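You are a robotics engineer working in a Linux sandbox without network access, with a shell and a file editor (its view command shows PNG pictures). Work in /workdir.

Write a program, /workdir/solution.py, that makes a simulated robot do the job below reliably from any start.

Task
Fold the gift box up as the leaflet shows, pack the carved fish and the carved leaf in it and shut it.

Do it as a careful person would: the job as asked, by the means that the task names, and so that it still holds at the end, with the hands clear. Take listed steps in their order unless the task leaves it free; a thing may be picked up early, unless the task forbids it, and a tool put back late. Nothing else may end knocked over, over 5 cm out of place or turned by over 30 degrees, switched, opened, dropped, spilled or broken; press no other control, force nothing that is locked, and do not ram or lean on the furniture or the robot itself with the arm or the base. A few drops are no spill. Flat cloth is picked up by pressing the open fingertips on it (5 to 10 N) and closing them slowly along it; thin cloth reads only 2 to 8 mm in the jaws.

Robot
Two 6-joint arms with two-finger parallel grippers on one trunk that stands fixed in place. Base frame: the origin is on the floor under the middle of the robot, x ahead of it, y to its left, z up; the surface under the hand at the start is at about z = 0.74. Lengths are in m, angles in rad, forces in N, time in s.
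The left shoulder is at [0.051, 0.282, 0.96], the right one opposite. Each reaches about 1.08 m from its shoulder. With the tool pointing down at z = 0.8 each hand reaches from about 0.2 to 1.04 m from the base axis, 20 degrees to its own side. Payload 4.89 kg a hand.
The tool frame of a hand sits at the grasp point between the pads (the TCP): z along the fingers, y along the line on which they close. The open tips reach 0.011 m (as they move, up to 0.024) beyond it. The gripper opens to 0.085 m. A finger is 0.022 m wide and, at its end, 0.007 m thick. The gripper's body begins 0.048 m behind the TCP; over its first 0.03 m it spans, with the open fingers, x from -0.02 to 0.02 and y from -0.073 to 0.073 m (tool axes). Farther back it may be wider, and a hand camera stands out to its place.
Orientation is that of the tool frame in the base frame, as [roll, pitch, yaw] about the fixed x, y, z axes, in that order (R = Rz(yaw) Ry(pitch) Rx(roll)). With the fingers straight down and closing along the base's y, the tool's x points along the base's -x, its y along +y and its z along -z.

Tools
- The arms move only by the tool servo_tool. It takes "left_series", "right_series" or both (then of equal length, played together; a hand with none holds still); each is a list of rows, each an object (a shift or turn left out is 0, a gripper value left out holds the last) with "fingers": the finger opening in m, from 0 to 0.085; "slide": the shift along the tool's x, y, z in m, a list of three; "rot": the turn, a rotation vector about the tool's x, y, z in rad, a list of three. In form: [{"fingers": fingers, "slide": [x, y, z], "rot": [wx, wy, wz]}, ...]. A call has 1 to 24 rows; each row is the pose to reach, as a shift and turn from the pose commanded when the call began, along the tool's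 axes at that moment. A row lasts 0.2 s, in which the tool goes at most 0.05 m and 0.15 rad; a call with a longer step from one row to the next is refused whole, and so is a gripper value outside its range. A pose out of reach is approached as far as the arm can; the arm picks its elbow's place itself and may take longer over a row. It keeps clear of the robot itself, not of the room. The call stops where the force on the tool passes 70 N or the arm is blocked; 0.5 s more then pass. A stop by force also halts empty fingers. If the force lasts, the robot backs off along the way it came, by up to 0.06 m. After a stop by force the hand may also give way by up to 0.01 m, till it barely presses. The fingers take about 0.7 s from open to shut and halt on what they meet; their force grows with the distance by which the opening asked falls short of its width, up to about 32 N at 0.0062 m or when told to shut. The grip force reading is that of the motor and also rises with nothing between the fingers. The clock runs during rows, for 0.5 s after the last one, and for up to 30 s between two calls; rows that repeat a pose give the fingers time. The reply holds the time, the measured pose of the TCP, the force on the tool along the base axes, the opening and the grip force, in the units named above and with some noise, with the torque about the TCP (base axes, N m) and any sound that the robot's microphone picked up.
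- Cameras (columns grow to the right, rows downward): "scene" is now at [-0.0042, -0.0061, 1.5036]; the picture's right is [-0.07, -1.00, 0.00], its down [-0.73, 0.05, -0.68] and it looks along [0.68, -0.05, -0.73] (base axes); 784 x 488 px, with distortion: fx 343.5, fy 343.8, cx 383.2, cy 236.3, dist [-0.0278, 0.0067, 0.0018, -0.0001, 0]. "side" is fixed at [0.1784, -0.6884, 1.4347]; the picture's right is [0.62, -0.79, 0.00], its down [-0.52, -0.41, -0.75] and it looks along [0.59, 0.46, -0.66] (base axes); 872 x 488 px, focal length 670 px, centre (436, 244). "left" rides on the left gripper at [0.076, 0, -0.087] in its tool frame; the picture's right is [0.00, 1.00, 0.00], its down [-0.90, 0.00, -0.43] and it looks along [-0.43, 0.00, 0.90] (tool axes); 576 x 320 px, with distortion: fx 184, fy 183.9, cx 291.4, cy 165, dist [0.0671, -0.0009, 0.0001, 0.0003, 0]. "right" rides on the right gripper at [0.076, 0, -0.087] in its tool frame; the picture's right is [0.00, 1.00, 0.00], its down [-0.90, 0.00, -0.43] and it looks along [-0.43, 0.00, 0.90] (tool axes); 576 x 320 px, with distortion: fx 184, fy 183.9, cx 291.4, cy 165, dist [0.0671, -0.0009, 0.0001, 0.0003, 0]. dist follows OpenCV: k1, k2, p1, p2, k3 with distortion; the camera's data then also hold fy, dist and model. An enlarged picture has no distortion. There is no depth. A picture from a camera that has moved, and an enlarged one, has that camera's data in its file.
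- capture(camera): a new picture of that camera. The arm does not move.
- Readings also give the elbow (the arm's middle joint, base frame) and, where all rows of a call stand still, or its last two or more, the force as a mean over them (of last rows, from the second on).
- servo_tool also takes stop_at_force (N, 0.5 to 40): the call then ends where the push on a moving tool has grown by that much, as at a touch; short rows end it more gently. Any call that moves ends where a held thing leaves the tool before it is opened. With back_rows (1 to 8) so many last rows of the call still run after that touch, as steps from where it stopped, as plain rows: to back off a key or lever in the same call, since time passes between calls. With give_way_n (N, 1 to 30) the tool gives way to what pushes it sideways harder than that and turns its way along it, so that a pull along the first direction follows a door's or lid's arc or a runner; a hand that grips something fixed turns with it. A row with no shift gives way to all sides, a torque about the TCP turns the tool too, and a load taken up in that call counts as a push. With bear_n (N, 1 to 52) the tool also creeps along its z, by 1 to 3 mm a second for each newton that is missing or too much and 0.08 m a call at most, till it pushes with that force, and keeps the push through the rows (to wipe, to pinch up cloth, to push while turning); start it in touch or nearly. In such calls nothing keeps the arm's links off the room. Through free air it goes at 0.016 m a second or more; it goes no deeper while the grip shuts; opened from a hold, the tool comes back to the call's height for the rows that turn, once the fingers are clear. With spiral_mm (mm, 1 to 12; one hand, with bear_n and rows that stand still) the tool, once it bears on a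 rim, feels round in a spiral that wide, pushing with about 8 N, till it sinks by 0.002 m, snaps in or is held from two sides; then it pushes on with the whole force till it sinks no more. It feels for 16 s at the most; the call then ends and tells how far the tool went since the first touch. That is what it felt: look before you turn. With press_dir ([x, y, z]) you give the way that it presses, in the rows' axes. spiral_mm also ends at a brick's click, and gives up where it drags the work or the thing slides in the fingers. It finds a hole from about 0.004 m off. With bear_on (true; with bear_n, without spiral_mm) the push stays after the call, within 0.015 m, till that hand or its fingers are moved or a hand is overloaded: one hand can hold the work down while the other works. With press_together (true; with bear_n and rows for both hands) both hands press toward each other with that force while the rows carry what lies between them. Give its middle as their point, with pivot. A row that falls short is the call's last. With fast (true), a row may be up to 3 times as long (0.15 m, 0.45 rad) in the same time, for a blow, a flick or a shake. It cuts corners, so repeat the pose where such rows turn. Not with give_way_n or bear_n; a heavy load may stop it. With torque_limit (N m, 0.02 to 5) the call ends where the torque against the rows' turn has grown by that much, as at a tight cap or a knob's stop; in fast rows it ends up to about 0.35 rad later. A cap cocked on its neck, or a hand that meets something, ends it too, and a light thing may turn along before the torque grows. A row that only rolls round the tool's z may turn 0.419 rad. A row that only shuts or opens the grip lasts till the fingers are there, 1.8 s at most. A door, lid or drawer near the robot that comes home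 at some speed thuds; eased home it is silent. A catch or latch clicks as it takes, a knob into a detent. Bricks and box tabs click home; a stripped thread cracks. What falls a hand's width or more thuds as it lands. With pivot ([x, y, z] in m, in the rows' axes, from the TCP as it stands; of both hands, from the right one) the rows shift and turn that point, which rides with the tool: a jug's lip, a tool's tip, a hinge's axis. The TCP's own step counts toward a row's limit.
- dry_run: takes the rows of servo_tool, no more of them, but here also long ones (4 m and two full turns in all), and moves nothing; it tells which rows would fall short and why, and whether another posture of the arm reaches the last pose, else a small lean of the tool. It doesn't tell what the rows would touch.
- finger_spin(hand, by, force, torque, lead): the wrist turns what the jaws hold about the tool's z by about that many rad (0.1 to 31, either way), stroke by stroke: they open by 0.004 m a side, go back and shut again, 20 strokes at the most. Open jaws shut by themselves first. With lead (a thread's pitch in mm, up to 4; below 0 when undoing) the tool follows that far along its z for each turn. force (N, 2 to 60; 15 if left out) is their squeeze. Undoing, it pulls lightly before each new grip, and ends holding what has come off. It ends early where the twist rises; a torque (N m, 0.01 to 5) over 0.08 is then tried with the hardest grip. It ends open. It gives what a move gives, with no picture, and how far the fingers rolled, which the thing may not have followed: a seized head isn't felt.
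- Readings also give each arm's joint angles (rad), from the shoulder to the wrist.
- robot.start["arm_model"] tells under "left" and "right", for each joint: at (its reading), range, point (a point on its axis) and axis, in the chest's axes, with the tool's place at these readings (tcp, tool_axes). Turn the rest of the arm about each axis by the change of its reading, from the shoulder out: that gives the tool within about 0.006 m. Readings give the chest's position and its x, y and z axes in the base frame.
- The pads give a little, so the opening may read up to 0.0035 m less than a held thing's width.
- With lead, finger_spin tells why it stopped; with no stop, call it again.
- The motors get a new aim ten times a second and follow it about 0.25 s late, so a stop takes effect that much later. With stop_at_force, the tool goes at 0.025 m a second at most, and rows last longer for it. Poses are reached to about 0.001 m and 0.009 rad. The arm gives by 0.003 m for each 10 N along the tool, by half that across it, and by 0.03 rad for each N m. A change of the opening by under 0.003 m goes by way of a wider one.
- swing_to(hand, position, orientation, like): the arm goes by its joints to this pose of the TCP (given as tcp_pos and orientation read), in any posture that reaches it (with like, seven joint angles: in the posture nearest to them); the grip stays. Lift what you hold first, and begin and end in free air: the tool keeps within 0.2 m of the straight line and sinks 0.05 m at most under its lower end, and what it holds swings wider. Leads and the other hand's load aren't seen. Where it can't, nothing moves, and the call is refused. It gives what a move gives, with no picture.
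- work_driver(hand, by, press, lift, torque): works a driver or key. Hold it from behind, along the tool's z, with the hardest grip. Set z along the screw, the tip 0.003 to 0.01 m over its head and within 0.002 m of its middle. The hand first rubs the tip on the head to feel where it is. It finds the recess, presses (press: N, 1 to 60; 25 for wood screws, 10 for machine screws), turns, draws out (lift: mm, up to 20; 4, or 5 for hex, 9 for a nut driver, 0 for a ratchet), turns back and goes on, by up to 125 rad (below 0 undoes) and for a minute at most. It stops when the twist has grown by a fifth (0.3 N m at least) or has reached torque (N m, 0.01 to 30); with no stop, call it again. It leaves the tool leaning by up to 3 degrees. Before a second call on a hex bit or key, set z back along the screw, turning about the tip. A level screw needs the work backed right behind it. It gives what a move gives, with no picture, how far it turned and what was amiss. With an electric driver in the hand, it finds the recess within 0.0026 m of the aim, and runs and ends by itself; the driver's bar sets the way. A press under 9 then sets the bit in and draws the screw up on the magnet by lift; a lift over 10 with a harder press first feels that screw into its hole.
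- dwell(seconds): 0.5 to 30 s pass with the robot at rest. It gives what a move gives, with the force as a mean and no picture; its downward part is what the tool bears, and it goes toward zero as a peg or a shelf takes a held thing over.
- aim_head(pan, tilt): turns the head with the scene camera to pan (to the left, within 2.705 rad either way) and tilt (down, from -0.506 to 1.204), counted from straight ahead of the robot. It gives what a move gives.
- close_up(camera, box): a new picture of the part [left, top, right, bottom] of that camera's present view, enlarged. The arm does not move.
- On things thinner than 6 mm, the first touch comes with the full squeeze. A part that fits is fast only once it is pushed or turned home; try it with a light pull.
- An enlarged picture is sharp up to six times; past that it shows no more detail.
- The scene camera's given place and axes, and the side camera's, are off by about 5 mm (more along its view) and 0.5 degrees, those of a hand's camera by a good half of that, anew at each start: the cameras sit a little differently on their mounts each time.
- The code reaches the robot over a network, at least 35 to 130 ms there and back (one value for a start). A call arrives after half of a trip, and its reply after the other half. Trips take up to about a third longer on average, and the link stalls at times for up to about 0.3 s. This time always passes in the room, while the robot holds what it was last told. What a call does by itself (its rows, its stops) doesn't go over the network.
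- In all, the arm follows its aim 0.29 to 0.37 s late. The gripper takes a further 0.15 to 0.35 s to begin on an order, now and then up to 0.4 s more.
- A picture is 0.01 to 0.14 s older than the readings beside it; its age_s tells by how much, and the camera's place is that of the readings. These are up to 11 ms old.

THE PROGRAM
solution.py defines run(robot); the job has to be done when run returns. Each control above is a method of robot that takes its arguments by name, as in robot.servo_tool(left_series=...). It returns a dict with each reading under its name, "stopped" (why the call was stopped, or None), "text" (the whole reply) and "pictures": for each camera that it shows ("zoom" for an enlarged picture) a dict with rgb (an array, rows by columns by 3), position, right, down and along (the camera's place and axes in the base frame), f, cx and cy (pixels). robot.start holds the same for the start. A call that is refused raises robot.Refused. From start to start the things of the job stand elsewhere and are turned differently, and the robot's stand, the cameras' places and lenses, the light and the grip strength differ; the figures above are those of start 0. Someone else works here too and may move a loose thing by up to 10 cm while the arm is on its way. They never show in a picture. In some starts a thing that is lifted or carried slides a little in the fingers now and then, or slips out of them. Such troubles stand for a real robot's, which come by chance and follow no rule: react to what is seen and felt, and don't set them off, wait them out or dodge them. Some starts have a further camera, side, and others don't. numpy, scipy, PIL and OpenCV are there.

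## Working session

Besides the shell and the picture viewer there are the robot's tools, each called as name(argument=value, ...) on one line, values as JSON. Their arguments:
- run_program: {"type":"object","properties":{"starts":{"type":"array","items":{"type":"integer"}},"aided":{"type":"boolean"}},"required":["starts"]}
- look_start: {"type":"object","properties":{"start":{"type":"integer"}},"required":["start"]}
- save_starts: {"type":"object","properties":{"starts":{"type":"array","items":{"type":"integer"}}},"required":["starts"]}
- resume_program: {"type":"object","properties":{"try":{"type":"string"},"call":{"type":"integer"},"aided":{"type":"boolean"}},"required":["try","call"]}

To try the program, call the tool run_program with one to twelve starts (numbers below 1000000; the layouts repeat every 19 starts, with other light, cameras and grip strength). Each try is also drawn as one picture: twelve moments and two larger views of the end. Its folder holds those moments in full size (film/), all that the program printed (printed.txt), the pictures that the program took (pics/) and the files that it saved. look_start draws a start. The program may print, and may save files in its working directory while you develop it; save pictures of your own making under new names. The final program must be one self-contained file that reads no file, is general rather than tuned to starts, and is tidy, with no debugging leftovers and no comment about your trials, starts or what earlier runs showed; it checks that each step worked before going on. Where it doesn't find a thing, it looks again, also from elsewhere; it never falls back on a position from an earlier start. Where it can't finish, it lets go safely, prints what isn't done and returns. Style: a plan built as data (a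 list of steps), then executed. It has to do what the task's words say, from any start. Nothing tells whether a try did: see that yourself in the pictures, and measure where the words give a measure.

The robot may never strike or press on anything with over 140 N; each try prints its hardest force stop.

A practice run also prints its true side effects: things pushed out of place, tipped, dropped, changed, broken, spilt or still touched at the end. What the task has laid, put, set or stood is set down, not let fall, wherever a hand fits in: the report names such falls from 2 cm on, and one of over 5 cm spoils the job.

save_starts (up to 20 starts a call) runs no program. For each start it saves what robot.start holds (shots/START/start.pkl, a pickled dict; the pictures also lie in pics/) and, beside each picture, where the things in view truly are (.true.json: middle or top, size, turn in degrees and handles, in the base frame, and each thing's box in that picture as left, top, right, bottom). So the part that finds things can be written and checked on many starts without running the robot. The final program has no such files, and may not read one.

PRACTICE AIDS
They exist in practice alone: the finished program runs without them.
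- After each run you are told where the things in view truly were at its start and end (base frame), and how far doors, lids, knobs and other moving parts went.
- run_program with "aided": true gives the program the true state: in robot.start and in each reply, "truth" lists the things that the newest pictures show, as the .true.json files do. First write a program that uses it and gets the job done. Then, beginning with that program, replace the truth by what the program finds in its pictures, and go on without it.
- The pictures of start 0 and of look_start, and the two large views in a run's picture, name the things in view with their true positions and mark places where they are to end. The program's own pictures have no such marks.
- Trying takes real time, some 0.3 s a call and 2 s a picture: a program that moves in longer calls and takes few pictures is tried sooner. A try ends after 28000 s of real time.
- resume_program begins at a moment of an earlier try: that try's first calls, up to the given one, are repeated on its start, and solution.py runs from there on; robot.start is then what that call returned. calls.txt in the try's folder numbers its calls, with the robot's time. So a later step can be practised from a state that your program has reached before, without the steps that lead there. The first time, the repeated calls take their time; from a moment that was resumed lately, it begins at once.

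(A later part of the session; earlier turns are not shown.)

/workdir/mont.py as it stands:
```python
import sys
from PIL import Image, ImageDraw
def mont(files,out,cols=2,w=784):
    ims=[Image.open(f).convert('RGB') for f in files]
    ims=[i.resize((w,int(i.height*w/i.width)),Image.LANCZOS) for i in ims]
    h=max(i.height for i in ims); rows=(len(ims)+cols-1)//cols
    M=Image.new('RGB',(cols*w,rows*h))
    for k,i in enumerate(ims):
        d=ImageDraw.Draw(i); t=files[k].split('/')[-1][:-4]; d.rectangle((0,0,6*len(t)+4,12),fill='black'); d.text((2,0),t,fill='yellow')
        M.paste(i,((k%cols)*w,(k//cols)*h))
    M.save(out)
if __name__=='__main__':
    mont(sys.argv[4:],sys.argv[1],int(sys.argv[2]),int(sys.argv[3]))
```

```bash
cd /workdir && cat src/c_place.py src/e_lid.py
```

```text
# ---------------------------------------------------------------- bringing the blank to the table's edge

SHOULDER = {"left": np.array([60.0, 420.0]), "right": np.array([60.0, -420.0])}
REACH = 880.0           # from the shoulder, with the fingers pointing down
TABLE_RIM = 12.0        # bare wood between the table's edge and its green top
CAGE_GAP = 50.0


class Table:
    """The table as the head sees it: a frame on its near edge, and the room around the things on it."""

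    def __init__(self, view, box):
        self.chart = chart = Chart((750, 0, TABLE_Z), 600, 4)
        green = ndimage.binary_opening(chart.of(view, view.table) > 0.5, iterations=2)
        rows = np.flatnonzero(green.sum(axis=1) > 30)
        if len(rows) < 50:
            raise StepFailed("the table is not seen")
        edge = chart.points[rows, green[rows].argmax(axis=1)]
        slope, offset = stats.siegelslopes(edge[:, 0], edge[:, 1])
        self.frame = Frame((offset - chart.cell / 2 - TABLE_RIM, 0, TABLE_Z), -90 - np.degrees(np.arctan(slope)))
        blank = painted(green.shape, [(box.world(corners) - chart.corner)[:, :2] / chart.cell for corners in slabs({})])
        taken = ~green & ~ndimage.binary_dilation(blank) & (self.frame.local(chart.points)[..., 1] > TABLE_RIM + 6)
        taken = ndimage.binary_opening(taken, np.ones((4, 4)))
        labels = ndimage.label(ndimage.binary_opening(taken & (chart.of(view, view.grey) > 0.5)))[0]
        tall = (labels > 0) & (np.bincount(labels.ravel())[labels] * chart.cell ** 2 > 40000)   # leaflet and walls
        self.room, self.headroom = (chart.cell * (ndimage.distance_transform_edt(~mask) - ndimage.distance_transform_edt(mask))
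                                    for mask in (taken, tall))

    def route(self, box):
        """Frames through which the blank slides, clear of all else, to where it is best folded."""
        step = np.array([10.0, 10.0, 5.0])
        first = np.array([-100, OVERHANG_Y - 50, -180])
        x, y, twist = first[:, None, None, None] + step[:, None, None, None] * np.indices((56, 42, 72))

        def at(u, v):
            return self.frame.world(np.stack([x + u * cos(twist) - v * sin(twist), y + u * sin(twist) + v * cos(twist), 0 * x], -1))

        def lack(values, spots, wanted):
            return np.maximum(wanted - np.min([self.chart.read(values, at(*spot)) for spot in spots], axis=0), 0)
        half = [(30, -165), (81, -162), (122, -120), (132, -80), (150, -35), (150, 0), (150, 35), (132, 65), (130, 98),
                (122, 130), (119, 165), (119, 214), (92, 245), (66, 272), (22, 272)]
        hands = [(-BLANK_X - PAD_HALF, 0), (BLANK_X + PAD_HALF, 0)]
        facing = np.where(cos(twist) > 0, 1, -1)
        faults = [lack(self.room, half + [(-u, v) for u, v in half], 24), lack(self.headroom, hands, 115),
                  np.maximum(60 - (y + 55 * cos(twist)), 0), np.maximum(150 * abs(sin(twist)) + 15 - y, 0)]
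        faults += [np.maximum(np.linalg.norm(at(SIGN[hand] * facing * 150, 0)[..., :2] - SHOULDER[hand], axis=-1) - REACH, 0)
                   for hand in HANDS]
        toll = 0.2 + sum((fault / 6) ** 2 for fault in faults)

        fingers = [(s * u, v) for s in (-1, 1) for u, v in ((190, -80), (160, -30), (160, 20), (190, 80), (190, 115), (160, 160), (160, 230))]
        wrists = [(s * u, v) for s in (-1, 1) for u, v in ((230, 0), (230, 75), (130, 200))]
        unease = (abs(x - 30) / 4 + 3 * abs(twist) + 3 * toll
                  + (lack(self.room, fingers, 8) / 1.5) ** 2 + (lack(self.headroom, wrists, 70) / 6) ** 2)
        way = np.where((abs(y - OVERHANG_Y) < 1) & (abs(twist) < 11), unease, np.inf)
        toll[[0, -1]] = toll[:, [0, -1]] = np.inf
        offsets = np.indices((3, 3, 3)).reshape(3, -1).T - 1
        lengths = np.linalg.norm(offsets, axis=1)
        for _ in range(90):
            way = np.minimum(way, toll + ndimage.grey_erosion(way, structure=-lengths.reshape(3, 3, 3), mode="wrap"))

        start = (np.array([*self.frame.local(box.origin)[:2], wrap(box.yaw - self.frame.yaw)]) - first) / step
        nodes = [np.clip(np.round(start).astype(int), (1, 1, 0), np.array(way.shape) - (2, 2, 0))]
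        while True:
            here = tuple(nodes[-1] % way.shape)
            onward = way[tuple(((nodes[-1] + offsets) % way.shape).T)] + lengths + toll[here]
            if onward.min() > way[here] + 1e-6:
                break
            nodes.append(nodes[-1] + offsets[onward.argmin()])
        path = ndimage.uniform_filter1d(np.array([start] * 3 + nodes[1:] + nodes[-1:] * 3), 5, axis=0, mode="nearest")
        return [Frame(self.frame.world((u, v, 0)), self.frame.yaw + angle) for u, v, angle in first + step * path]


def outward(hand):
    """Fingers down and closing along the box's y, the camera on the hand's own side."""
    return pointing_down(90 - 90 * SIGN[hand])


def park(job, hands=HANDS, height=150):
    """Take the hands out of the head's view of the table."""
    job.arms.travel({hand: tip_pose((470, -SIGN[hand] * 420, TABLE_Z + 250), pointing_down(180), FULL_GAP)
                     for hand in hands}, height, step=48)


def find_blank(job):
    """Give the table as it is now, and find the blank from the head or else from a hand."""
    park(job)
    for camera in ("scene", "right", "left"):
        view = job.eyes.look(camera)
        sureness, box = job.eyes.search(view, {}, np.array([720, -100, TABLE_Z]), 500, range(0, 360, 5))
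        if sureness > 0.6:
            job.box = job.eyes.fit([view], box, {}, (6, 3, 2))[0]
            return Table(job.eyes.overview, job.box)
    raise StepFailed("the blank is not seen")


def survey(job, views=()):
    """Fit the blank to pictures from both hands and the head; tell whether it lies still, where it was."""
    eyes = job.eyes
    views = [*views, eyes.look("left"), eyes.look("right"), eyes.close_up(surroundings(job.box))]
    mounts = dict(eyes.mounts)
    box, lengths = eyes.fit(views, job.box, {}, (20, 10, 5, 3, 3))
    note(job, f'survey {lengths} {eyes.mounts}', box=box)
    if min(lengths[:-1]) < 200 or lengths[-1] < 350:
        eyes.mounts = mounts
        return False
    job.box = box
    return True


def surroundings(box, margin=30):
    return box.world([(x * (BLANK_X + margin), y, z) for x in (-1, 1)
                      for y, z in ((-165 - margin, 0), (272 + margin, 0), (200 + margin, 130))])


class Cage:
    """Both hands at the blank's side edges, two fingertips each, for as much of a route as the arms can follow."""

    def __init__(self, table, route):
        def leg(facing):
            return list(takewhile(lambda frame: facing * cos(frame.yaw - table.frame.yaw) > -0.06, route))

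        def room(y):
            fingers, knuckles = (route[0].world([(x, y + v, 0) for x in (-160, -145, 145, 160) for v in (-half, half)])
                                 for half in (32, 70))
            return min(*table.chart.read(table.room, fingers), *table.chart.read(table.headroom, knuckles) - 20, 20)
        self.facing = max((1, -1), key=lambda facing: len(leg(facing)))
        self.frames = leg(self.facing)
        self.y = max((0, 8, -8, 16, -16), key=room)
        self.heading = {}
        for hand in HANDS:
            heading = 90 - 90 * SIGN[hand] * self.facing
            beyond_wrist = max(cos(frame.yaw + heading) for frame in self.frames) > 0.7
            self.heading[hand] = heading + 180 * beyond_wrist

    def poses(self, frame, x, z, gap=CAGE_GAP):
        return {hand: frame.pose((SIGN[hand] * self.facing * (x + PAD_HALF), self.y, z), pointing_down(self.heading[hand]), gap)
                for hand in HANDS}

    def follow(self, arms, stations, **options):
        arms.move_both({hand: [self.poses(*station)[hand] for station in stations] for hand in HANDS}, **options)

    def slide(self, job):
        """Slide the blank along the frames; tell whether the fingers had it between them."""
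        arms, box, wide, tight = job.arms, job.box, BLANK_X + 8, BLANK_X - 2.3
        self.follow(arms, [(box, wide, z) for z in (40, 12, 6, 3, 0.5)], settle=2)
        note(job, 'down', HANDS)
        caged = all(arms.force(hand)[2] < 4.5 for hand in HANDS)
        if caged:
            self.follow(arms, [(box, tight, 0.5)], step=3, settle=2)
            note(job, 'caged', HANDS)
            caged = self.facing * (arms.force("right") - arms.force("left")) @ box.R[:, 0] > 2.5
        if caged:
            self.follow(arms, [(frame, tight, 0.5) for frame in self.frames], settle=2)
            job.box = self.frames[-1]
            note(job, 'moved', HANDS, look=True)
        self.follow(arms, [(job.box, wide - 2, z) for z in (0.5, 20)] + [(job.box, wide, 120, FULL_GAP)], settle=1)
        return caged


def bring_blank(job):
    """Slide and turn the blank until its front flaps reach over the table's edge, where a finger gets under them."""
    arms = job.arms
    for _ in range(8):
        table = find_blank(job)
        cage = Cage(table, table.route(job.box))
        arms.travel(cage.poses(job.box, BLANK_X + 8, 120, FULL_GAP), 120, step=48, settle=1)
        if not survey(job):
            continue
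        job.table = table = Table(job.eyes.overview, job.box)
        route = table.route(job.box)
        rough, cage = cage, Cage(table, route)
        if (rough.facing, rough.heading) != (cage.facing, cage.heading) or not cage.slide(job) or len(cage.frames) < len(route):
            continue
        views = [job.eyes.look(hand) for hand in HANDS]
        for swing in (0, 65):
            arms.move_both({hand: [job.box.pose((SIGN[hand] * 150, 0, 120), pointing_down(-90 - swing * cos(cage.heading[hand])), FULL_GAP)]
                            for hand in HANDS}, settle=1)
            if not swing:
                views += [job.eyes.look(hand) for hand in HANDS]
        if survey(job, views) and np.linalg.norm(route[-1].local(job.box.origin)) < 11:
            return
    raise StepFailed("the blank does not come to the table's edge")


# ---------------------------------------------------------------- the lid

UPRIGHT = WALL_Y + 8     # y of the lid while it is held upright


def on_back(radius, angle, behind=0.0):
    """(y, z) on the unbent back wall and lid when they are raised by angle."""
    return WALL_Y + radius * cos(angle) + behind * sin(angle), MID + radius * sin(angle) - behind * cos(angle)


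def astride_front(job, hand, z, gap, tilt=0.0):
    """The jaws astride the front wall, the box tilted by that much about its front edge."""
    s, tip = SIGN[hand], turn(EX, tilt)
    point = (0, -68, tilt / 13) + tip @ (s * 40, 68 - 63.1, z)
    return job.box.pose(point, tip @ turn(EY, 35 * s) @ outward(hand), gap)


def grip_front(job, hand):
    arms = job.arms
    arms.move(hand, [astride_front(job, hand, z, 40) for z in (85, 60, 25)])
    arms.set_gap(hand, 0, settle=3)
    note(job, 'gripped', hand)
    require(6 < arms.gap(hand) < 12.5, "the front wall is not in the jaws")
    job.holder = hand


def let_go(job, hand):
    job.arms.set_gap(hand, 40, settle=2)
    lift_off(job, hand)


def at_wing(job, hand, x, y, z, gap, swing=0.0, pad=1, lean=45.0):
    """The leading corner of the rear pad (pad=1) or of the jaws' middle (0), x outside a wing's crease."""
    s = SIGN[hand]
    R = turn(EZ, -s * swing) @ turn(EY, lean * s) @ outward(hand)
    return job.box.pose((s * (WING_X + x), y, z), R, gap, (-PAD_HALF, -s * pad * gap / 2))


def raise_back(job, hand):
    """Tilt the box to get a finger under a wing, sweep the lid upright and hold it by its corner."""
    arms, holder = job.arms, OTHER[hand]
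    arms.move_both({h: [job.box.pose((SIGN[h] * 150, 0, 100), turn(EY, SIGN[h] * 30) @ outward(h), 40)] for h in HANDS})
    locate(job)
    grip_front(job, holder)
    arms.move(hand, [at_wing(job, hand, 52, 190, z, FULL_GAP, lean=30) for z in (100, 50)])
    arms.move(holder, [astride_front(job, holder, 25, 0, tilt) for tilt in (4, 9, 13)])
    arms.move(hand, [at_wing(job, hand, x, 190, z, FULL_GAP, lean=30) for x, z in ((42, 22), (22, 15))], step=10)
    arms.move(holder, [astride_front(job, holder, 24, 0, tilt) for tilt in (9, 4, -1)])
    arms.move(hand, [at_wing(job, hand, 22, *on_back(115, a, MID), np.interp(a, (55, 85), (85, 24)))
                     for a in span(26, 86, 6)], settle=1)
    note(job, 'upright', hand, (-11, 0))
    arms.move(hand, [at_wing(job, hand, x, UPRIGHT, z, 20, pad=0) for x, z in ((15, 135), (-20, 145))], step=15)
    arms.move(hand, [at_wing(job, hand, -20, UPRIGHT, 145, 0, pad=0)], settle=3)
    note(job, 'pinched', hand, (-11, 0))
    require(arms.gap(hand) > 1.2, "the lid is not in the jaws")
    let_go(job, holder)
    arms.press(hand, -EZ, 3)
    note(job, 'seated', hand, (-11, 0))
    job.folds["back wall"] = 36


def fold_flap(job, hand):
    arms = job.arms

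    def at(ahead, up, gap=0):
        return job.box.pose((0, UPRIGHT - ahead, MID + WALL + LID + up), outward(hand), gap)
    start = at(-20, 55)
    arms.move(hand, [raised(arms.aim[hand], 130), start, at(-20, 28)])
    arms.move(hand, [at(*spot) for spot in ((0, 28), (12, 24), (22, 14), (27, 0), (27, -12))], step=7, settle=2)
    note(job, 'pushed', HANDS)
    felt = np.linalg.norm(arms.force(hand))
    arms.move(hand, [at(27, 0), at(27, 40)], step=15)
    require(felt > 1.5, "the flap is not felt")
    job.folds["flap"] = 58


def pinched_wing(job, hand, angle, gap=0, radius=11):
    return at_wing(job, hand, radius * cos(angle), UPRIGHT - radius * sin(angle), 116, gap, angle, 0)


def turn_wing(job, hand):
    """Pinch the wing and bend it square, no farther: its spring against the side is what keeps the lid shut."""
    arms = job.arms
    arms.set_gap(hand, 30, settle=1)
    arms.move(hand, [pinched_wing(job, hand, 0, 30)], step=20)
    arms.move(hand, [pinched_wing(job, hand, 0)], settle=3)
    require(arms.gap(hand) > 1.2, "the wing is not in the jaws")
    arms.move(hand, [pinched_wing(job, hand, a) for a in span(8, 88, 8.25)], settle=2)
    note(job, 'turned', HANDS, (-11, 0))
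    require(arms.gap(hand) > 1.2, "the wing slid out of the jaws")
    arms.move(hand, [pinched_wing(job, hand, a) for a in span(80, 47, 8.25)])
    job.folds[hand + " wing"] = 43


def leave_wing(job, hand):
    job.arms.set_gap(hand, 16, settle=1)
    job.arms.move(hand, [pinched_wing(job, hand, 47, 16, 55)], step=15)


def fold_wings(job, hand):
    """The hands take turns at holding the lid up; then it is let back while the tray is held."""
    arms, other = job.arms, OTHER[hand]
    arms.move(hand, [at_wing(job, hand, 50, UPRIGHT, z, 30, pad=0) for z in (200, 150)])
    turn_wing(job, hand)
    turn_wing(job, other)
    leave_wing(job, other)
    arms.move(other, [job.box.pose((SIGN[other] * 100, -40, 130), turn(EY, SIGN[other] * 35) @ outward(other), 40)])
    grip_front(job, other)
    leave_wing(job, hand)
    let_go(job, other)
    park(job)
    check_fold(job, "back wall", 0)
```

```bash
cd /workdir && cat src/g_shut.py src/z_main.py; cat build.py dev_head.py dev_tail.py lib.py S L; ls runs/038_start1008 runs/038_start1008/pics | head -120
```

```text
# ---------------------------------------------------------------- shutting

def leaning(hand, lean=30.0):
    """Fingers closing along the box's x and leaning to the hand's side, the camera toward the robot."""
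    return turn(EY, lean * SIGN[hand]) @ pointing_down(-90)


def on_lid(along, ajar, above=MID):
    """(y, z) on the lid, along from its hinge, when it is ajar by that angle."""
    return WALL_Y - along * cos(ajar) + above * sin(ajar), MID + WALL + along * sin(ajar) + above * cos(ajar)


def at_rim(job, hand, y, z, pitch=22.0):
    """The lowest rear corner of the shut fingers over the front wall, across from the other hand."""
    s = SIGN[hand]
    return job.box.pose((-s * 36, y, z), turn(EX, pitch) @ leaning(hand), 0, (-PAD_HALF, -s * PAD_THICK))


def at_lid(job, hand, y, z, pitch=0.0, x=50.0, lean=17.0, toe=0.0, gap=58.0):
    """The lowest front corner of the inner fingertip."""
    s = SIGN[hand]
    R = turn(EX, pitch) @ turn(EZ, -s * toe) @ leaning(hand, lean)
    return job.box.pose((s * x, y, z), R, gap, (PAD_HALF, s * gap / 2))


def astride_lid(job, hand, ajar, squeeze=0.0):
    """The end of the inner fingertip on the lid's front edge, where the lid cannot push the box away."""
    y, z = on_lid(LID + 0.5, ajar)
    folded, slope = np.clip(squeeze / 0.6, 0, 1), 56 - ajar
    return at_lid(job, hand, y - 11 * cos(slope), z - 11 * sin(slope), 14 - 8 * folded + 0.8 * slope,
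                  53.5 - 25 * squeeze, 31 + 4 * folded, 3 * folded)


def press_rim(job, hand):
    arms = job.arms
    park(job)
    locate(job)
    arms.move(hand, [at_rim(job, hand, -54, z) for z in (120, 60)])
    arms.move(hand, [at_rim(job, hand, -54, 42)], step=5, settle=2)
    note(job, 'rim', hand, (-11, 7))
    require(arms.force(hand)[2] > 5, "the front wall is not felt")
    job.holder = hand


def lower_lid(job, hand):
    arms = job.arms
    arms.move(hand, [at_lid(job, hand, 110, 220)] + [at_lid(job, hand, 222, z, x=-20) for z in (200, 80)])
    edge = [on_back(WALL + LID, a, MID) for a in span(35, 88, 6)]
    arms.move(hand, [at_lid(job, hand, y, z - 20, x=np.interp(y, (110, 190), (50, -20))) for y, z in edge]
              + [at_lid(job, hand, *on_lid(104 + 12 * k, 85 - 29 * k), -20 * k) for k in span(0, 1, 0.2)], settle=2)
    note(job, '56', hand, (11, 29))
    arms.move(hand, [at_lid(job, hand, *on_lid(LID + 12, 54), -20)], step=5, settle=4)
    note(job, 'over', hand, (11, 29))
    arms.move(hand, [astride_lid(job, hand, 56)], step=8, settle=6)
    note(job, 'on top', hand, (11, 29))
    push = arms.force(hand) @ job.box.R
    require(push[2] > max(push[1], 0.8), "the lid's edge is not under the fingertip")


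def tuck_wings(job, hand):
    arms = job.arms
    start = astride_lid(job, hand, 56)
    arms.move(hand, [at_rim(job, hand, -60, 56), at_rim(job, hand, -80, 90), at_rim(job, hand, -80, 190),
                     start._replace(p=start.p + 70 * EZ), start._replace(p=start.p + 15 * EZ), start], settle=1)
    job.holder = None
    note(job, 'both', HANDS)
    arms.move_both({h: [astride_lid(job, h, 56, k) for k in span(0.1, 1, 0.1)] for h in HANDS}, settle=2)
    note(job, 'squeezed', HANDS)
    arms.move_both({h: [astride_lid(job, h, a, 1) for a in span(53, 42, 3)] for h in HANDS}, settle=2)
    note(job, '42', HANDS)
    require(sum(arms.force(h)[2] for h in HANDS) < 9, "a wing is caught on the rim")
    arms.move_both({h: [astride_lid(job, h, a, 1) for a in span(39, 24, 3)] for h in HANDS}, settle=2)
    note(job, '24', HANDS)
    arms.move_both({h: [arms.aim[h]._replace(p=arms.aim[h].p + job.box.R @ (SIGN[h] * x, 0, z)) for x, z in ((7, 0), (14, 1), (30, 20), (70, 70))] for h in HANDS}, settle=1)
    job.folds.update({"back wall": 90, "lid": 64, "left wing": 87, "right wing": 87})
    check_fold(job, "lid", 20)


def tuck_flap(job, hand):
    arms, closer = job.arms, OTHER[hand]
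    box = job.box.shifted((0, 3, 0))

    def backing(ajar, behind=0.0, up=0.0):
        """The rear fingertip behind the back wall, the front one on the lid."""
        pitch = -ajar - 8
        return box.pose((0, WALL_Y + 2 + behind, 36 + up), turn(EX, pitch) @ outward(closer), FULL_GAP, (0, -SIGN[closer] * FULL_GAP / 2))

    def tucking(y, z=57):
        return box.pose((0, y, z), turn(EX, 15) @ pointing_down(-90), 0, (-PAD_HALF, 0))
    arms.move(hand, [tucking(-90, 140), tucking(-72, 105)])
    arms.move(closer, [backing(28, 20, 70), backing(28, 20), backing(27)], settle=1)
    note(job, 'backed', HANDS)
    arms.move(hand, [tucking(*spot) for spot in ((-68, 90), (-62, 80), (-55, 73), (-51, 66), (-51, 57))], step=6, settle=2)
    note(job, 'tucked', HANDS)
    arms.move(closer, [backing(a) for a in span(24, 11, 2.5)], settle=2)
    note(job, '11', HANDS)
    arms.move(hand, [tucking(-78), tucking(-100, 100)])
    arms.move(closer, [backing(a) for a in span(9, -2, 2.5)], settle=2)
    note(job, 'shut', HANDS)
    arms.move(closer, [backing(4, 5, 5), backing(4, 10, 70)], settle=2)
    note(job, 'free', HANDS)
    park(job)
    job.folds.update({"lid": 90, "flap": 90, "left wing": 90, "right wing": 90})
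    check_shut(job, hand)


def check_shut(job, hand):
    """No wing may stand out as seen from the head, nor the lid stand up as seen from the side."""
    for side in HANDS:
        check_fold(job, side + " wing", 43)
    job.arms.travel({hand: job.box.pose((SIGN[hand] * 150, 30, 125), leaning(hand, 50), FULL_GAP)}, 150, settle=1)
    view = job.eyes.look(hand)
    park(job, [hand])
    scores = {ajar: view.agreement(job.box, {**job.folds, "lid": 90 - ajar}) - 15 * ajar for ajar in (0, 2, 4, 6, 9, 12)}
    note(job, f'ajar {scores}')
    require(max(scores, key=scores.get) < 5, "the lid stands ajar")


# ---------------------------------------------------------------- the plan

class Job:
    """The robot and what is known of the work."""

    def __init__(self, robot):
        self.robot, self.arms, self.eyes = robot, Arms(robot), Eyes(robot)
        self.table = self.box = self.holder = None
        self.folds = {}


# A step that follows on begins from the hold in which the step before it ends.
Step = namedtuple("Step", "name action arguments tries follows_on", defaults=(3, False))

PLAN = [
    Step("bring the blank to the table's edge", bring_blank, ()),
    Step("raise the right side", raise_side, ("right",)),
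    Step("raise the left side", raise_side, ("left",)),
    Step("fold the left back ear in", fold_ear, ("left", "back")),
    Step("fold the left front ear in", fold_ear, ("left", "front")),
    Step("fold the right back ear in", fold_ear, ("right", "back")),
    Step("fold the right front ear in", fold_ear, ("right", "front")),
    Step("raise the front wall", raise_front, ("right",)),
    Step("roll the front wall over and lock its tabs", roll_front, ("right",), follows_on=True),
    Step("raise the back wall", raise_back, ("left",)),
    Step("fold the lid's flap in", fold_flap, ("right",), follows_on=True),
    Step("fold the lid's wings in", fold_wings, ("right",), follows_on=True),
    Step("pack the fish", pack, ("left", "fish", 37), tries=8),
    Step("pack the leaf", pack, ("left", "leaf", -37), tries=8),
    Step("hold the tray", press_rim, ("left",)),
    Step("lower the lid", lower_lid, ("right",), follows_on=True),
    Step("tuck the wings in", tuck_wings, ("left",), follows_on=True),
    Step("tuck the flap in and shut the lid", tuck_flap, ("left",)),
]


def stand_clear(job):
    """Let go of everything, the holding hand last, and take the hands out of the way."""
    arms = job.arms
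    for hand in sorted(HANDS, key=lambda hand: hand == job.holder):
        with suppress(StepFailed, job.robot.Refused):
            if arms.gap(hand) > arms.aim[hand].gap + 30:        # a carving is in the jaws
                touch_down(job, hand, 24)
            if arms.gap(hand) > arms.aim[hand].gap + 1:
                arms.set_gap(hand, arms.gap(hand) + 12, settle=2)
            pose = arms.measured(hand)
            arms.move(hand, [pose._replace(p=pose.p - 70 * pose.R[:, 2])], step=15)
        with suppress(StepFailed, job.robot.Refused):
            park(job, [hand])
    job.holder = None


def carry_out(job, plan):
    index, failures = 0, Counter()
    while index < len(plan):
        step = plan[index]
        try:
            step.action(job, *step.arguments)
            index += 1
        except (StepFailed, job.robot.Refused) as trouble:
            print(f"Could not {step.name}: {trouble}.")
            stand_clear(job)
            failures[index] += 1
            if failures[index] == step.tries:
                print("Not done: " + "; ".join(left.name for left in plan[index:]) + ".")
                return
            while index and plan[index].follows_on:
                index -= 1
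    print("The box is folded, packed and shut.")


def run(robot):
    carry_out(Job(robot), PLAN)
"""build.py final | build.py dev [LAST] | build.py res RUN FIRST [LAST]   (env LOOK=0 drops truth pictures)"""
import sys,glob,base64,pickle,os
parts=[open(f).read() for f in sorted(glob.glob('src/*.py'))]
m=sys.argv[1]
if m=='final':
    text=''.join(l for l in ''.join(parts).splitlines(True) if not l.lstrip().startswith('note(')); assert 'note(' not in text
    open('solution.py','w').write(text); compile(text,'s','exec'); sys.exit()
state='';first=0;last=None
if m=='dev' and len(sys.argv)>2: last=int(sys.argv[2])
if m=='res':
    run=glob.glob(f'runs/{sys.argv[2]}*')[0]; first=int(sys.argv[3]); last=int(sys.argv[4]) if len(sys.argv)>4 else None
    b=open(f'{run}/state{first:02d}.pkl','rb').read(); state=base64.b64encode(b).decode(); print('resume',run,'call',pickle.loads(b)['n'])
cfg=f'STATE={state!r}\nFIRST={first}\nLAST={last}\nLOOK={os.environ.get("LOOK","1")}\n'
open('solution.py','w').write(parts[0]+cfg+open('dev_head.py').read()+''.join(parts[1:])+open('dev_tail.py').read())
compile(open('solution.py').read(),'s','exec')
import pickle, base64, time, traceback
np.set_printoptions(precision=1,suppress=True,linewidth=200)
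_log=open('log.txt','w')
def print(*a):
    _log.write(' '.join(map(str,a))+'\n'); _log.flush()
SHORT={'left side':'LS','right side':'RS','left front ear':'LFE','right front ear':'RFE','left back ear':'LBE','right back ear':'RBE','front wall':'FW','wall top':'WT','inner wall':'IW','back wall':'BW','lid':'LID','lid flap':'FLAP','left lid wing':'LW','right lid wing':'RW'}
SKIP=('t:','left_tcp','right_tcp','left_ori','right_ori','left_wrist_force:','right_wrist_force:','left_ft','right_ft','left_fi','right_fi','left_j','right_j','left_e','right_e','chest','head','left joints','right joints','left_mean','right_mean')
class Spy:
    def __init__(s,r,n=0): s._r=r; s.n=n; s.start=r.start; s.Refused=r.Refused; s.truth=r.start.get('truth'); s.cams={k:{a:b for a,b in v.items()} for k,v in r.start.get('pictures',{}).items()}
    def __getattr__(s,k):
        f=getattr(s._r,k)
        def call(**kw):
            s.n+=1; r=f(**kw)
            if r.get('truth'): s.truth=r['truth']
            s.cams.update(r.get('pictures',{}))
            ex=[l[:230] for l in r['text'].split('\n') if l and not l.startswith(SKIP)]
            if ex and k not in('close_up','capture'): print('   >>',s.n,ex)
            return r
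        return call
def _proj(p,X):
    d=np.asarray(X)/1000-p['position']; z=d@p['along']; return p['cx']+p['f']*(d@p['right'])/z,p['cy']+p['f']*(d@p['down'])/z,z
SIZE={'scene':(784,488),'side':(872,488),'left':(576,320),'right':(576,320)}
def snap(job,cam,X=(0,0,30),half=190,tag=''):
    r=job.robot
    if cam in HANDS: im=r.capture(camera=cam)['pictures'][cam]['rgb'][::-1,::-1]
    else:
        if cam not in r.cams: r.capture(camera=cam)
        u,v,z=_proj(r.cams[cam],job.box.world(X)); W,H=SIZE[cam]; w=min(W/2,half/1000*r.cams[cam]['f']/z); h=w*H/W
        u=np.clip(u,w,W-w); v=np.clip(v,h,H-h)
        im=r.close_up(camera=cam,box=[float(u-w),float(v-h),float(u+w),float(v+h)])['pictures']['zoom']['rgb']
    cv2.imwrite(f's{r.n:03d}_{cam}_{tag.replace(" ","_")}.png',im[:,:,::-1])
def truth_line(job):
    T={t['name']:t for t in job.robot.truth or []}
    if 'gift box' not in T or job.box is None: return ''
    b=T['gift box']
    if T.get('gift box inner wall',{'now':95}).get('now',0)>85: T={k:v for k,v in T.items() if not(('side' in k or 'ear' in k or 'front wall' in k or 'top' in k or 'inner' in k) and abs(v.get('now',0)-90)<(3 if 'side' in k else 6))}
    items=' '.join(f"{n}{job.box.local(1000*np.array(T['carved '+n]['centre'])).round()}" for n in('fish','leaf') if 'carved '+n in T and 'flap' in job.folds)
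    return items+f" box{job.box.local(1000*np.array(b['centre']))} {wrap(b['yaw']-job.box.yaw):.1f}/{b.get('tilt')} "+' '.join(f"{v}{T['gift box '+k]['now']:.0f}" for k,v in SHORT.items() if abs(T.get('gift box '+k,{}).get('now',0))>1)
def note(job,tag,hand=None,corner=(0,0),look=False,pic=(),box=None):
    if job is None: return print('    ',tag)
    a=job.arms
    if box is not None:
        tag+=f' d{job.box.local(box.origin)[:2]} {wrap(box.yaw-job.box.yaw):.1f}'
    look=look and job.robot.truth
    if look and LOOK: job.robot.capture(camera=look if isinstance(look,str) else 'scene')
    o=f"[{job.robot.n} {a.reply['t']:.0f}s] {tag}:"
    for h in ([hand] if isinstance(hand,str) else hand or []): o+=f" {h[0]} tip{job.box.local(a.tip(h,corner))} F{a.force(h)@job.box.R} g{a.gap(h):.1f}"
    print(o,truth_line(job))
    for cam in pic: snap(job,cam,tag=tag)
    if pic and LOOK: job.robot.capture(camera='scene')
def true_box(job):
    T={t['name']:t for t in job.robot.truth}; c=1000*np.array(T['gift box']['centre']); c[2]=740
    job.box=Frame(c,T['gift box']['yaw'])
def _save(job,i):
    fr=lambda v:v and (v.origin,v.yaw)
    pickle.dump({'n':job.robot.n,'box':fr(job.box),'table':job.table and fr(job.table.frame),'job':{k:v for k,v in job.__dict__.items() if k not in('robot','arms','eyes','box','table')},'mounts':job.eyes.mounts,'hues':job.eyes.table_hues,
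      'aim':{h:tuple(p) for h,p in job.arms.aim.items()},'reply':{k:v for k,v in job.arms.reply.items() if k not in('pictures','truth')}},open(f'state{i:02d}.pkl','wb'))
def run(robot):
    t0=time.time()
    if STATE:
        st=pickle.loads(base64.b64decode(STATE)); spy=Spy(robot,st['n']); spy.start={**st['reply'],**robot.start}; job=Job(spy)
        job.__dict__.update(st['job']); job.box=Frame(*st['box']); job.table=Table.__new__(Table); job.table.frame=Frame(*st['table']); job.eyes.mounts=st['mounts']; job.eyes.table_hues=st['hues']
        job.arms.aim={h:Pose(*p) for h,p in st['aim'].items()}
        for h in HANDS:
            if np.linalg.norm(job.arms.force(h))<1 and np.linalg.norm(job.arms.aim[h].p-job.arms.measured(h).p)>3: job.arms.take_aim(h); print('resync',h)
    else: job=Job(Spy(robot))
    def wrapped(i,step):
        def f(job,*args):
            try: step.action(job,*args)
            except Exception as e:
                print('FAILED',step.name,repr(e),traceback.extract_tb(e.__traceback__)[1].line[:90] if isinstance(e,StepFailed) else traceback.format_exc()); note(job,'failed',HANDS,pic=['scene']); _save(job,50+i); raise
            note(job,f'== {i} {step.name} ({time.time()-t0:.0f})'); _save(job,i+1)
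        return step._replace(action=f)
    carry_out(job,[wrapped(i,s) for i,s in enumerate(PLAN)][FIRST:LAST])
    note(job,'end',pic=['scene'])
import glob,pickle,json,time
true_box=note=lambda *a,**k:0
exec(''.join(open(f).read() for f in sorted(glob.glob('src/*.py'))))
from tr import things
np.set_printoptions(precision=1,suppress=True,linewidth=200)
def load(f):
    p=json.load(open(f[:-4]+'.json')); p['rgb']=cv2.imread(f)[:,:,::-1].copy(); return p
def start(s): return pickle.load(open(f'shots/{s}/start.pkl','rb'))
def tbox(s):
    t=things(s)['gift box']; return Frame((1000*t['centre'][0],1000*t['centre'][1],740),t['yaw'])
def draw(view,box,folds,k=2):
    im=cv2.resize(view.picture['rgb'][:,:,::-1],None,fx=k,fy=k,interpolation=cv2.INTER_CUBIC)
    P,N=view.outline(box,folds)
    for u in view.project(box.world(P)): cv2.circle(im,tuple(np.round(16*((u+.5)*k-.5)).astype(int).tolist()),16,(0,0,255),-1,cv2.LINE_AA,4)
    for u in view.edges(box,folds,3)[2]: cv2.circle(im,tuple(np.round(16*((u+.5)*k-.5)).astype(int).tolist()),12,(255,0,0),-1,cv2.LINE_AA,4)
    return im
def state(run,i):
    st=pickle.load(open(f'runs/{run}/state{i:02d}.pkl','rb')); e=Eyes(None); e.mounts=st['mounts']; e.table_hues=st['hues']; return e,Frame(*st['box']),st['job']['folds']
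def pics(run,kind='zoom'): return sorted(glob.glob(f'runs/{run}/pics/*_{kind}.png'))
#!/bin/bash
# ./S RUNNO : outcome of each start
cd /workdir; date +%T; for d in runs/$1*; do echo "## $d"; cat $d/log.txt $d/printed.txt 2>/dev/null | grep -E "^Could|^Not|^The box|ajar|Error" | sed -E 's/ +/ /g; s/ajar \{.*\}//' | cut -c1-${2:-170} | uniq -c; done
#!/bin/bash
# ./L [n last runs] [grep pattern]
cd /workdir; date +%T; for d in $(ls -d runs/* | tail -${1:-1}); do echo "#### $d"; grep -E "${2:-.}" $d/log.txt | sed -E "s/array//g; s/ +/ /g; s/\[ /[/g" | cut -c1-${3:-260}; done
runs/038_start1008:
calls.txt
film
film.png
pics
printed.txt
solution.py

runs/038_start1008/pics:
000_left.json
000_left.png
000_right.json
000_right.png
000_scene.json
000_scene.png
000_side.json
000_side.png
002_scene.json
002_scene.png
005_left.json
005_left.png
006_right.json
006_right.png
007_zoom.json
007_zoom.png
015_left.json
015_left.png
016_right.json
016_right.png
019_left.json
019_left.png
020_right.json
020_right.png
022_left.json
022_left.png
023_right.json
023_right.png
024_zoom.json
024_zoom.png
025_zoom.json
025_zoom.png
039_zoom.json
039_zoom.png
054_zoom.json
054_zoom.png
062_zoom.json
062_zoom.png
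070_zoom.json
070_zoom.png
083_zoom.json
083_zoom.png
090_zoom.json
090_zoom.png
093_zoom.json
093_zoom.png
098_zoom.json
098_zoom.png
127_zoom.json
127_zoom.png
174_zoom.json
174_zoom.png
176_zoom.json
176_zoom.png
177_zoom.json
177_zoom.png
179_left.json
179_left.png
192_zoom.json
192_zoom.png
193_zoom.json
193_zoom.png
195_left.json
195_left.png
209_zoom.json
209_zoom.png
210_zoom.json
210_zoom.png
212_left.json
212_left.png
225_zoom.json
225_zoom.png
226_zoom.json
226_zoom.png
228_left.json
228_left.png
241_zoom.json
241_zoom.png
242_zoom.json
242_zoom.png
244_left.json
244_left.png
257_zoom.json
257_zoom.png
258_zoom.json
258_zoom.png
260_left.json
260_left.png
273_zoom.json
273_zoom.png
274_zoom.json
274_zoom.png
277_left.json
277_left.png
289_zoom.json
289_zoom.png
290_zoom.json
290_zoom.png
293_left.json
293_left.png
```

```bash
cd /workdir && cat runs/038_start1008/printed.txt; sed -n 170,215p runs/038_start1008/calls.txt | cut -c1-260; R=runs/038_start1008/pics; python3 mont.py pics/a.png 3 600 $R/002_scene.png $R/177_zoom.png $R/179_left.png $R/193_zoom.png $R/195_left.png $R/212_left.png $R/228_left.png $R/260_left.png $R/293_left.png
```

```text
Could not pack the fish: the fish is not in the jaws.
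Could not pack the fish: the fish is not in the jaws.
Could not pack the fish: the fish is not in the jaws.
Could not pack the fish: the fish is not in the jaws.
Could not pack the fish: the fish is not in the jaws.
Could not pack the fish: the fish is not in the jaws.
Could not pack the fish: the fish is not in the jaws.
Could not pack the fish: the fish is not in the jaws.
Not done: pack the fish; pack the leaf; hold the tray; lower the lid; tuck the wings in; tuck the flap in and shut the lid.
170 329.7 s servo_tool
171 331.4 s servo_tool
172 332.9 s servo_tool
173 334.3 s servo_tool
174 334.5 s close_up
175 334.9 s close_up
176 338.6 s servo_tool
177 338.7 s capture
178 340.8 s servo_tool
179 343.2 s servo_tool
180 344.1 s servo_tool
181 346.5 s servo_tool
182 348.4 s servo_tool
183 349.8 s servo_tool
184 351.6 s servo_tool
185 353.9 s servo_tool
186 355.6 s servo_tool
187 357.2 s servo_tool
188 358.5 s servo_tool
189 358.6 s close_up
190 359.2 s close_up
191 363.1 s servo_tool
192 363.2 s capture
193 365.2 s servo_tool
194 367.5 s servo_tool
195 368.4 s servo_tool
196 371.0 s servo_tool
197 372.9 s servo_tool
198 374.2 s servo_tool
199 376.0 s servo_tool
200 378.5 s servo_tool
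201 380.2 s servo_tool
202 381.8 s servo_tool
203 383.2 s servo_tool
204 383.3 s close_up
205 383.9 s close_up
206 387.9 s servo_tool
207 388.0 s capture
208 390.1 s servo_tool
209 392.4 s servo_tool
210 393.5 s servo_tool
211 395.6 s servo_tool
212 397.8 s servo_tool
213 399.1 s servo_tool
214 400.9 s servo_tool
215 403.4 s servo_tool
```

View /workdir/pics/a.png

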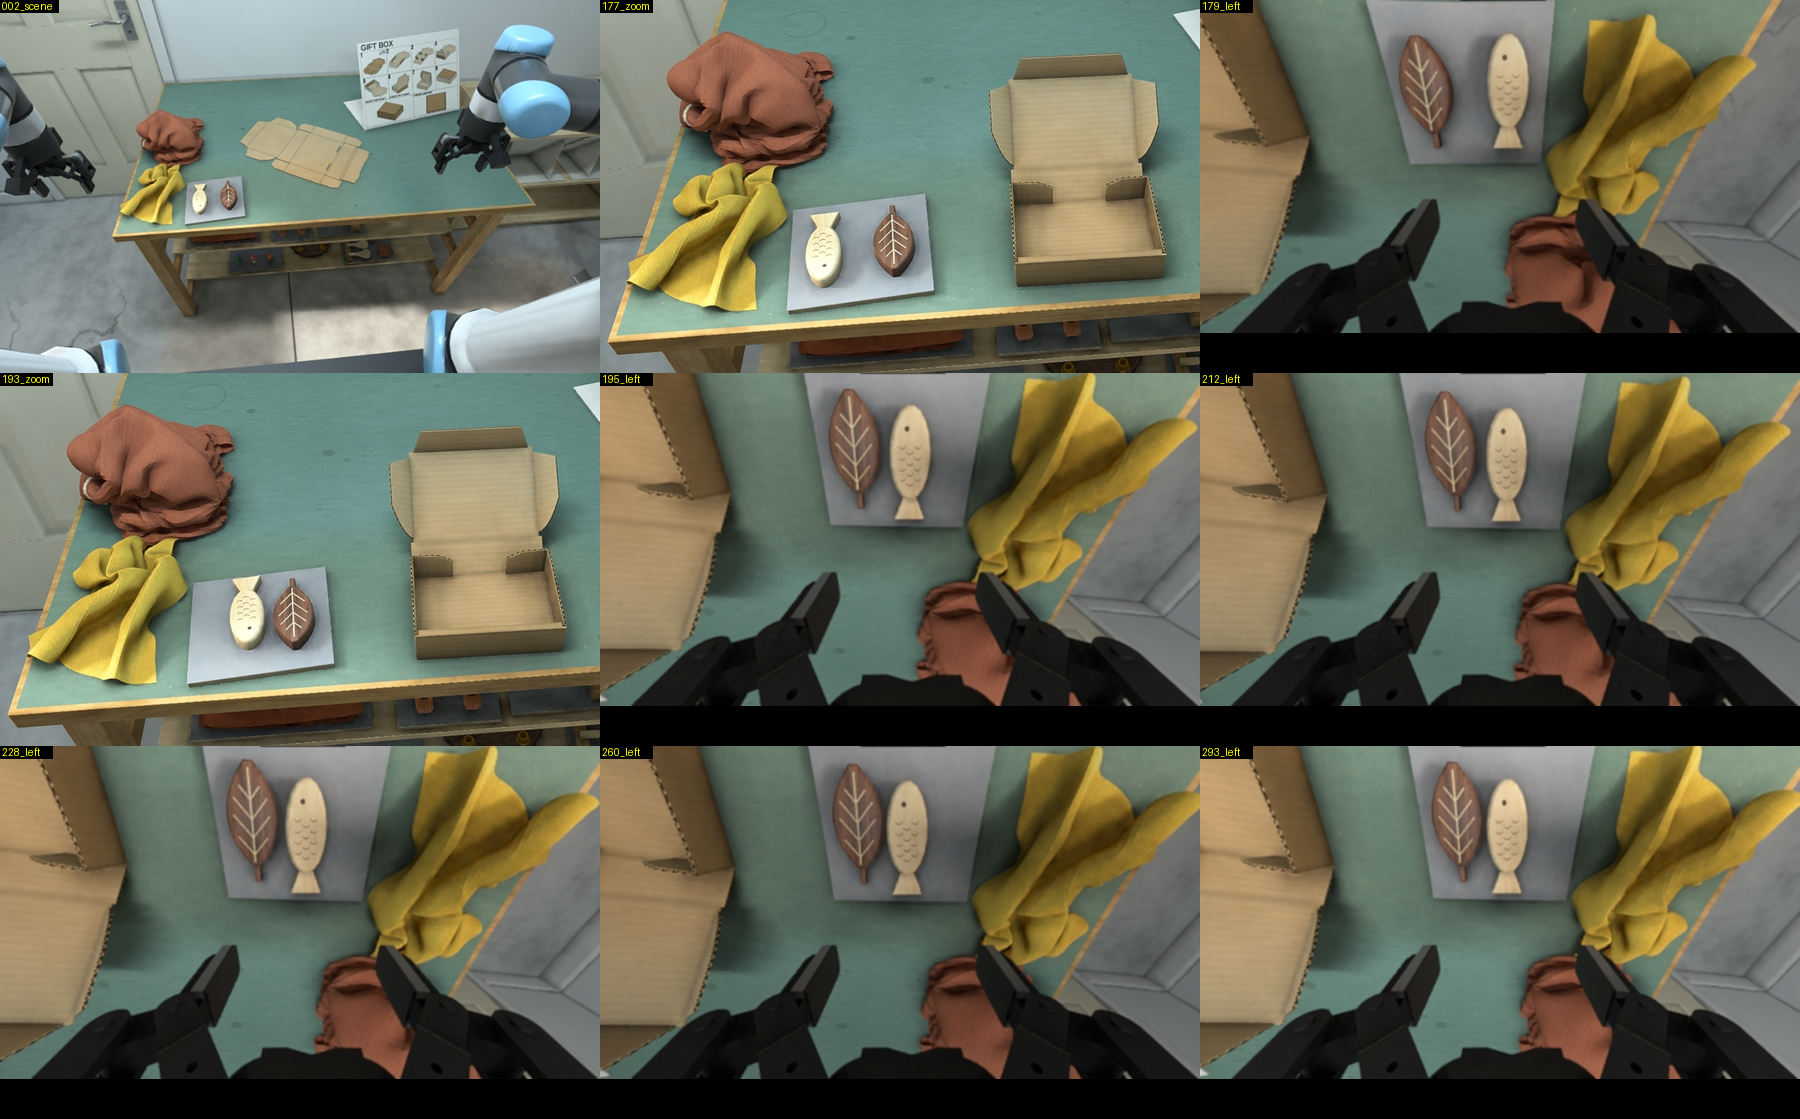

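```bash
cd /workdir && cat runs/038_start1019/printed.txt; ls runs/038_start1019/pics | grep png | tr '\n' ' '; ls runs/038_start1019/film; R=runs/038_start1019/pics; python3 mont.py pics/a.png 3 600 $(ls $R/*zoom.png | tail -9)
```

```text
Could not roll the front wall over and lock its tabs: the tabs did not click into their slots.
Could not raise the front wall: the front wall is not felt.
Could not raise the front wall: the front wall is not felt.
Could not raise the front wall: the front wall is not felt.
Not done: raise the front wall; roll the front wall over and lock its tabs; raise the back wall; fold the lid's flap in; fold the lid's wings in; pack the fish; pack the leaf; hold the tray; lower the lid; tuck the wings in; tuck the flap in and shut the lid.
000_left.png 000_right.png 000_scene.png 000_side.png 002_scene.png 005_left.png 006_right.png 007_zoom.png 015_scene.png 018_left.png 019_right.png 020_zoom.png 028_left.png 029_right.png 032_left.png 033_right.png 035_left.png 036_right.png 037_zoom.png 038_zoom.png 052_zoom.png 067_zoom.png 075_zoom.png 083_zoom.png 096_zoom.png 103_zoom.png 105_zoom.png 110_zoom.png 139_zoom.png 143_zoom.png 153_zoom.png 157_zoom.png 167_zoom.png 171_zoom.png 00_0s.png
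01_15s.png
02_36s.png
03_55s.png
04_75s.png
05_100s.png
06_119s.png
07_152s.png
08_182s.png
09_215s.png
10_271s.png
11_313s.png
```

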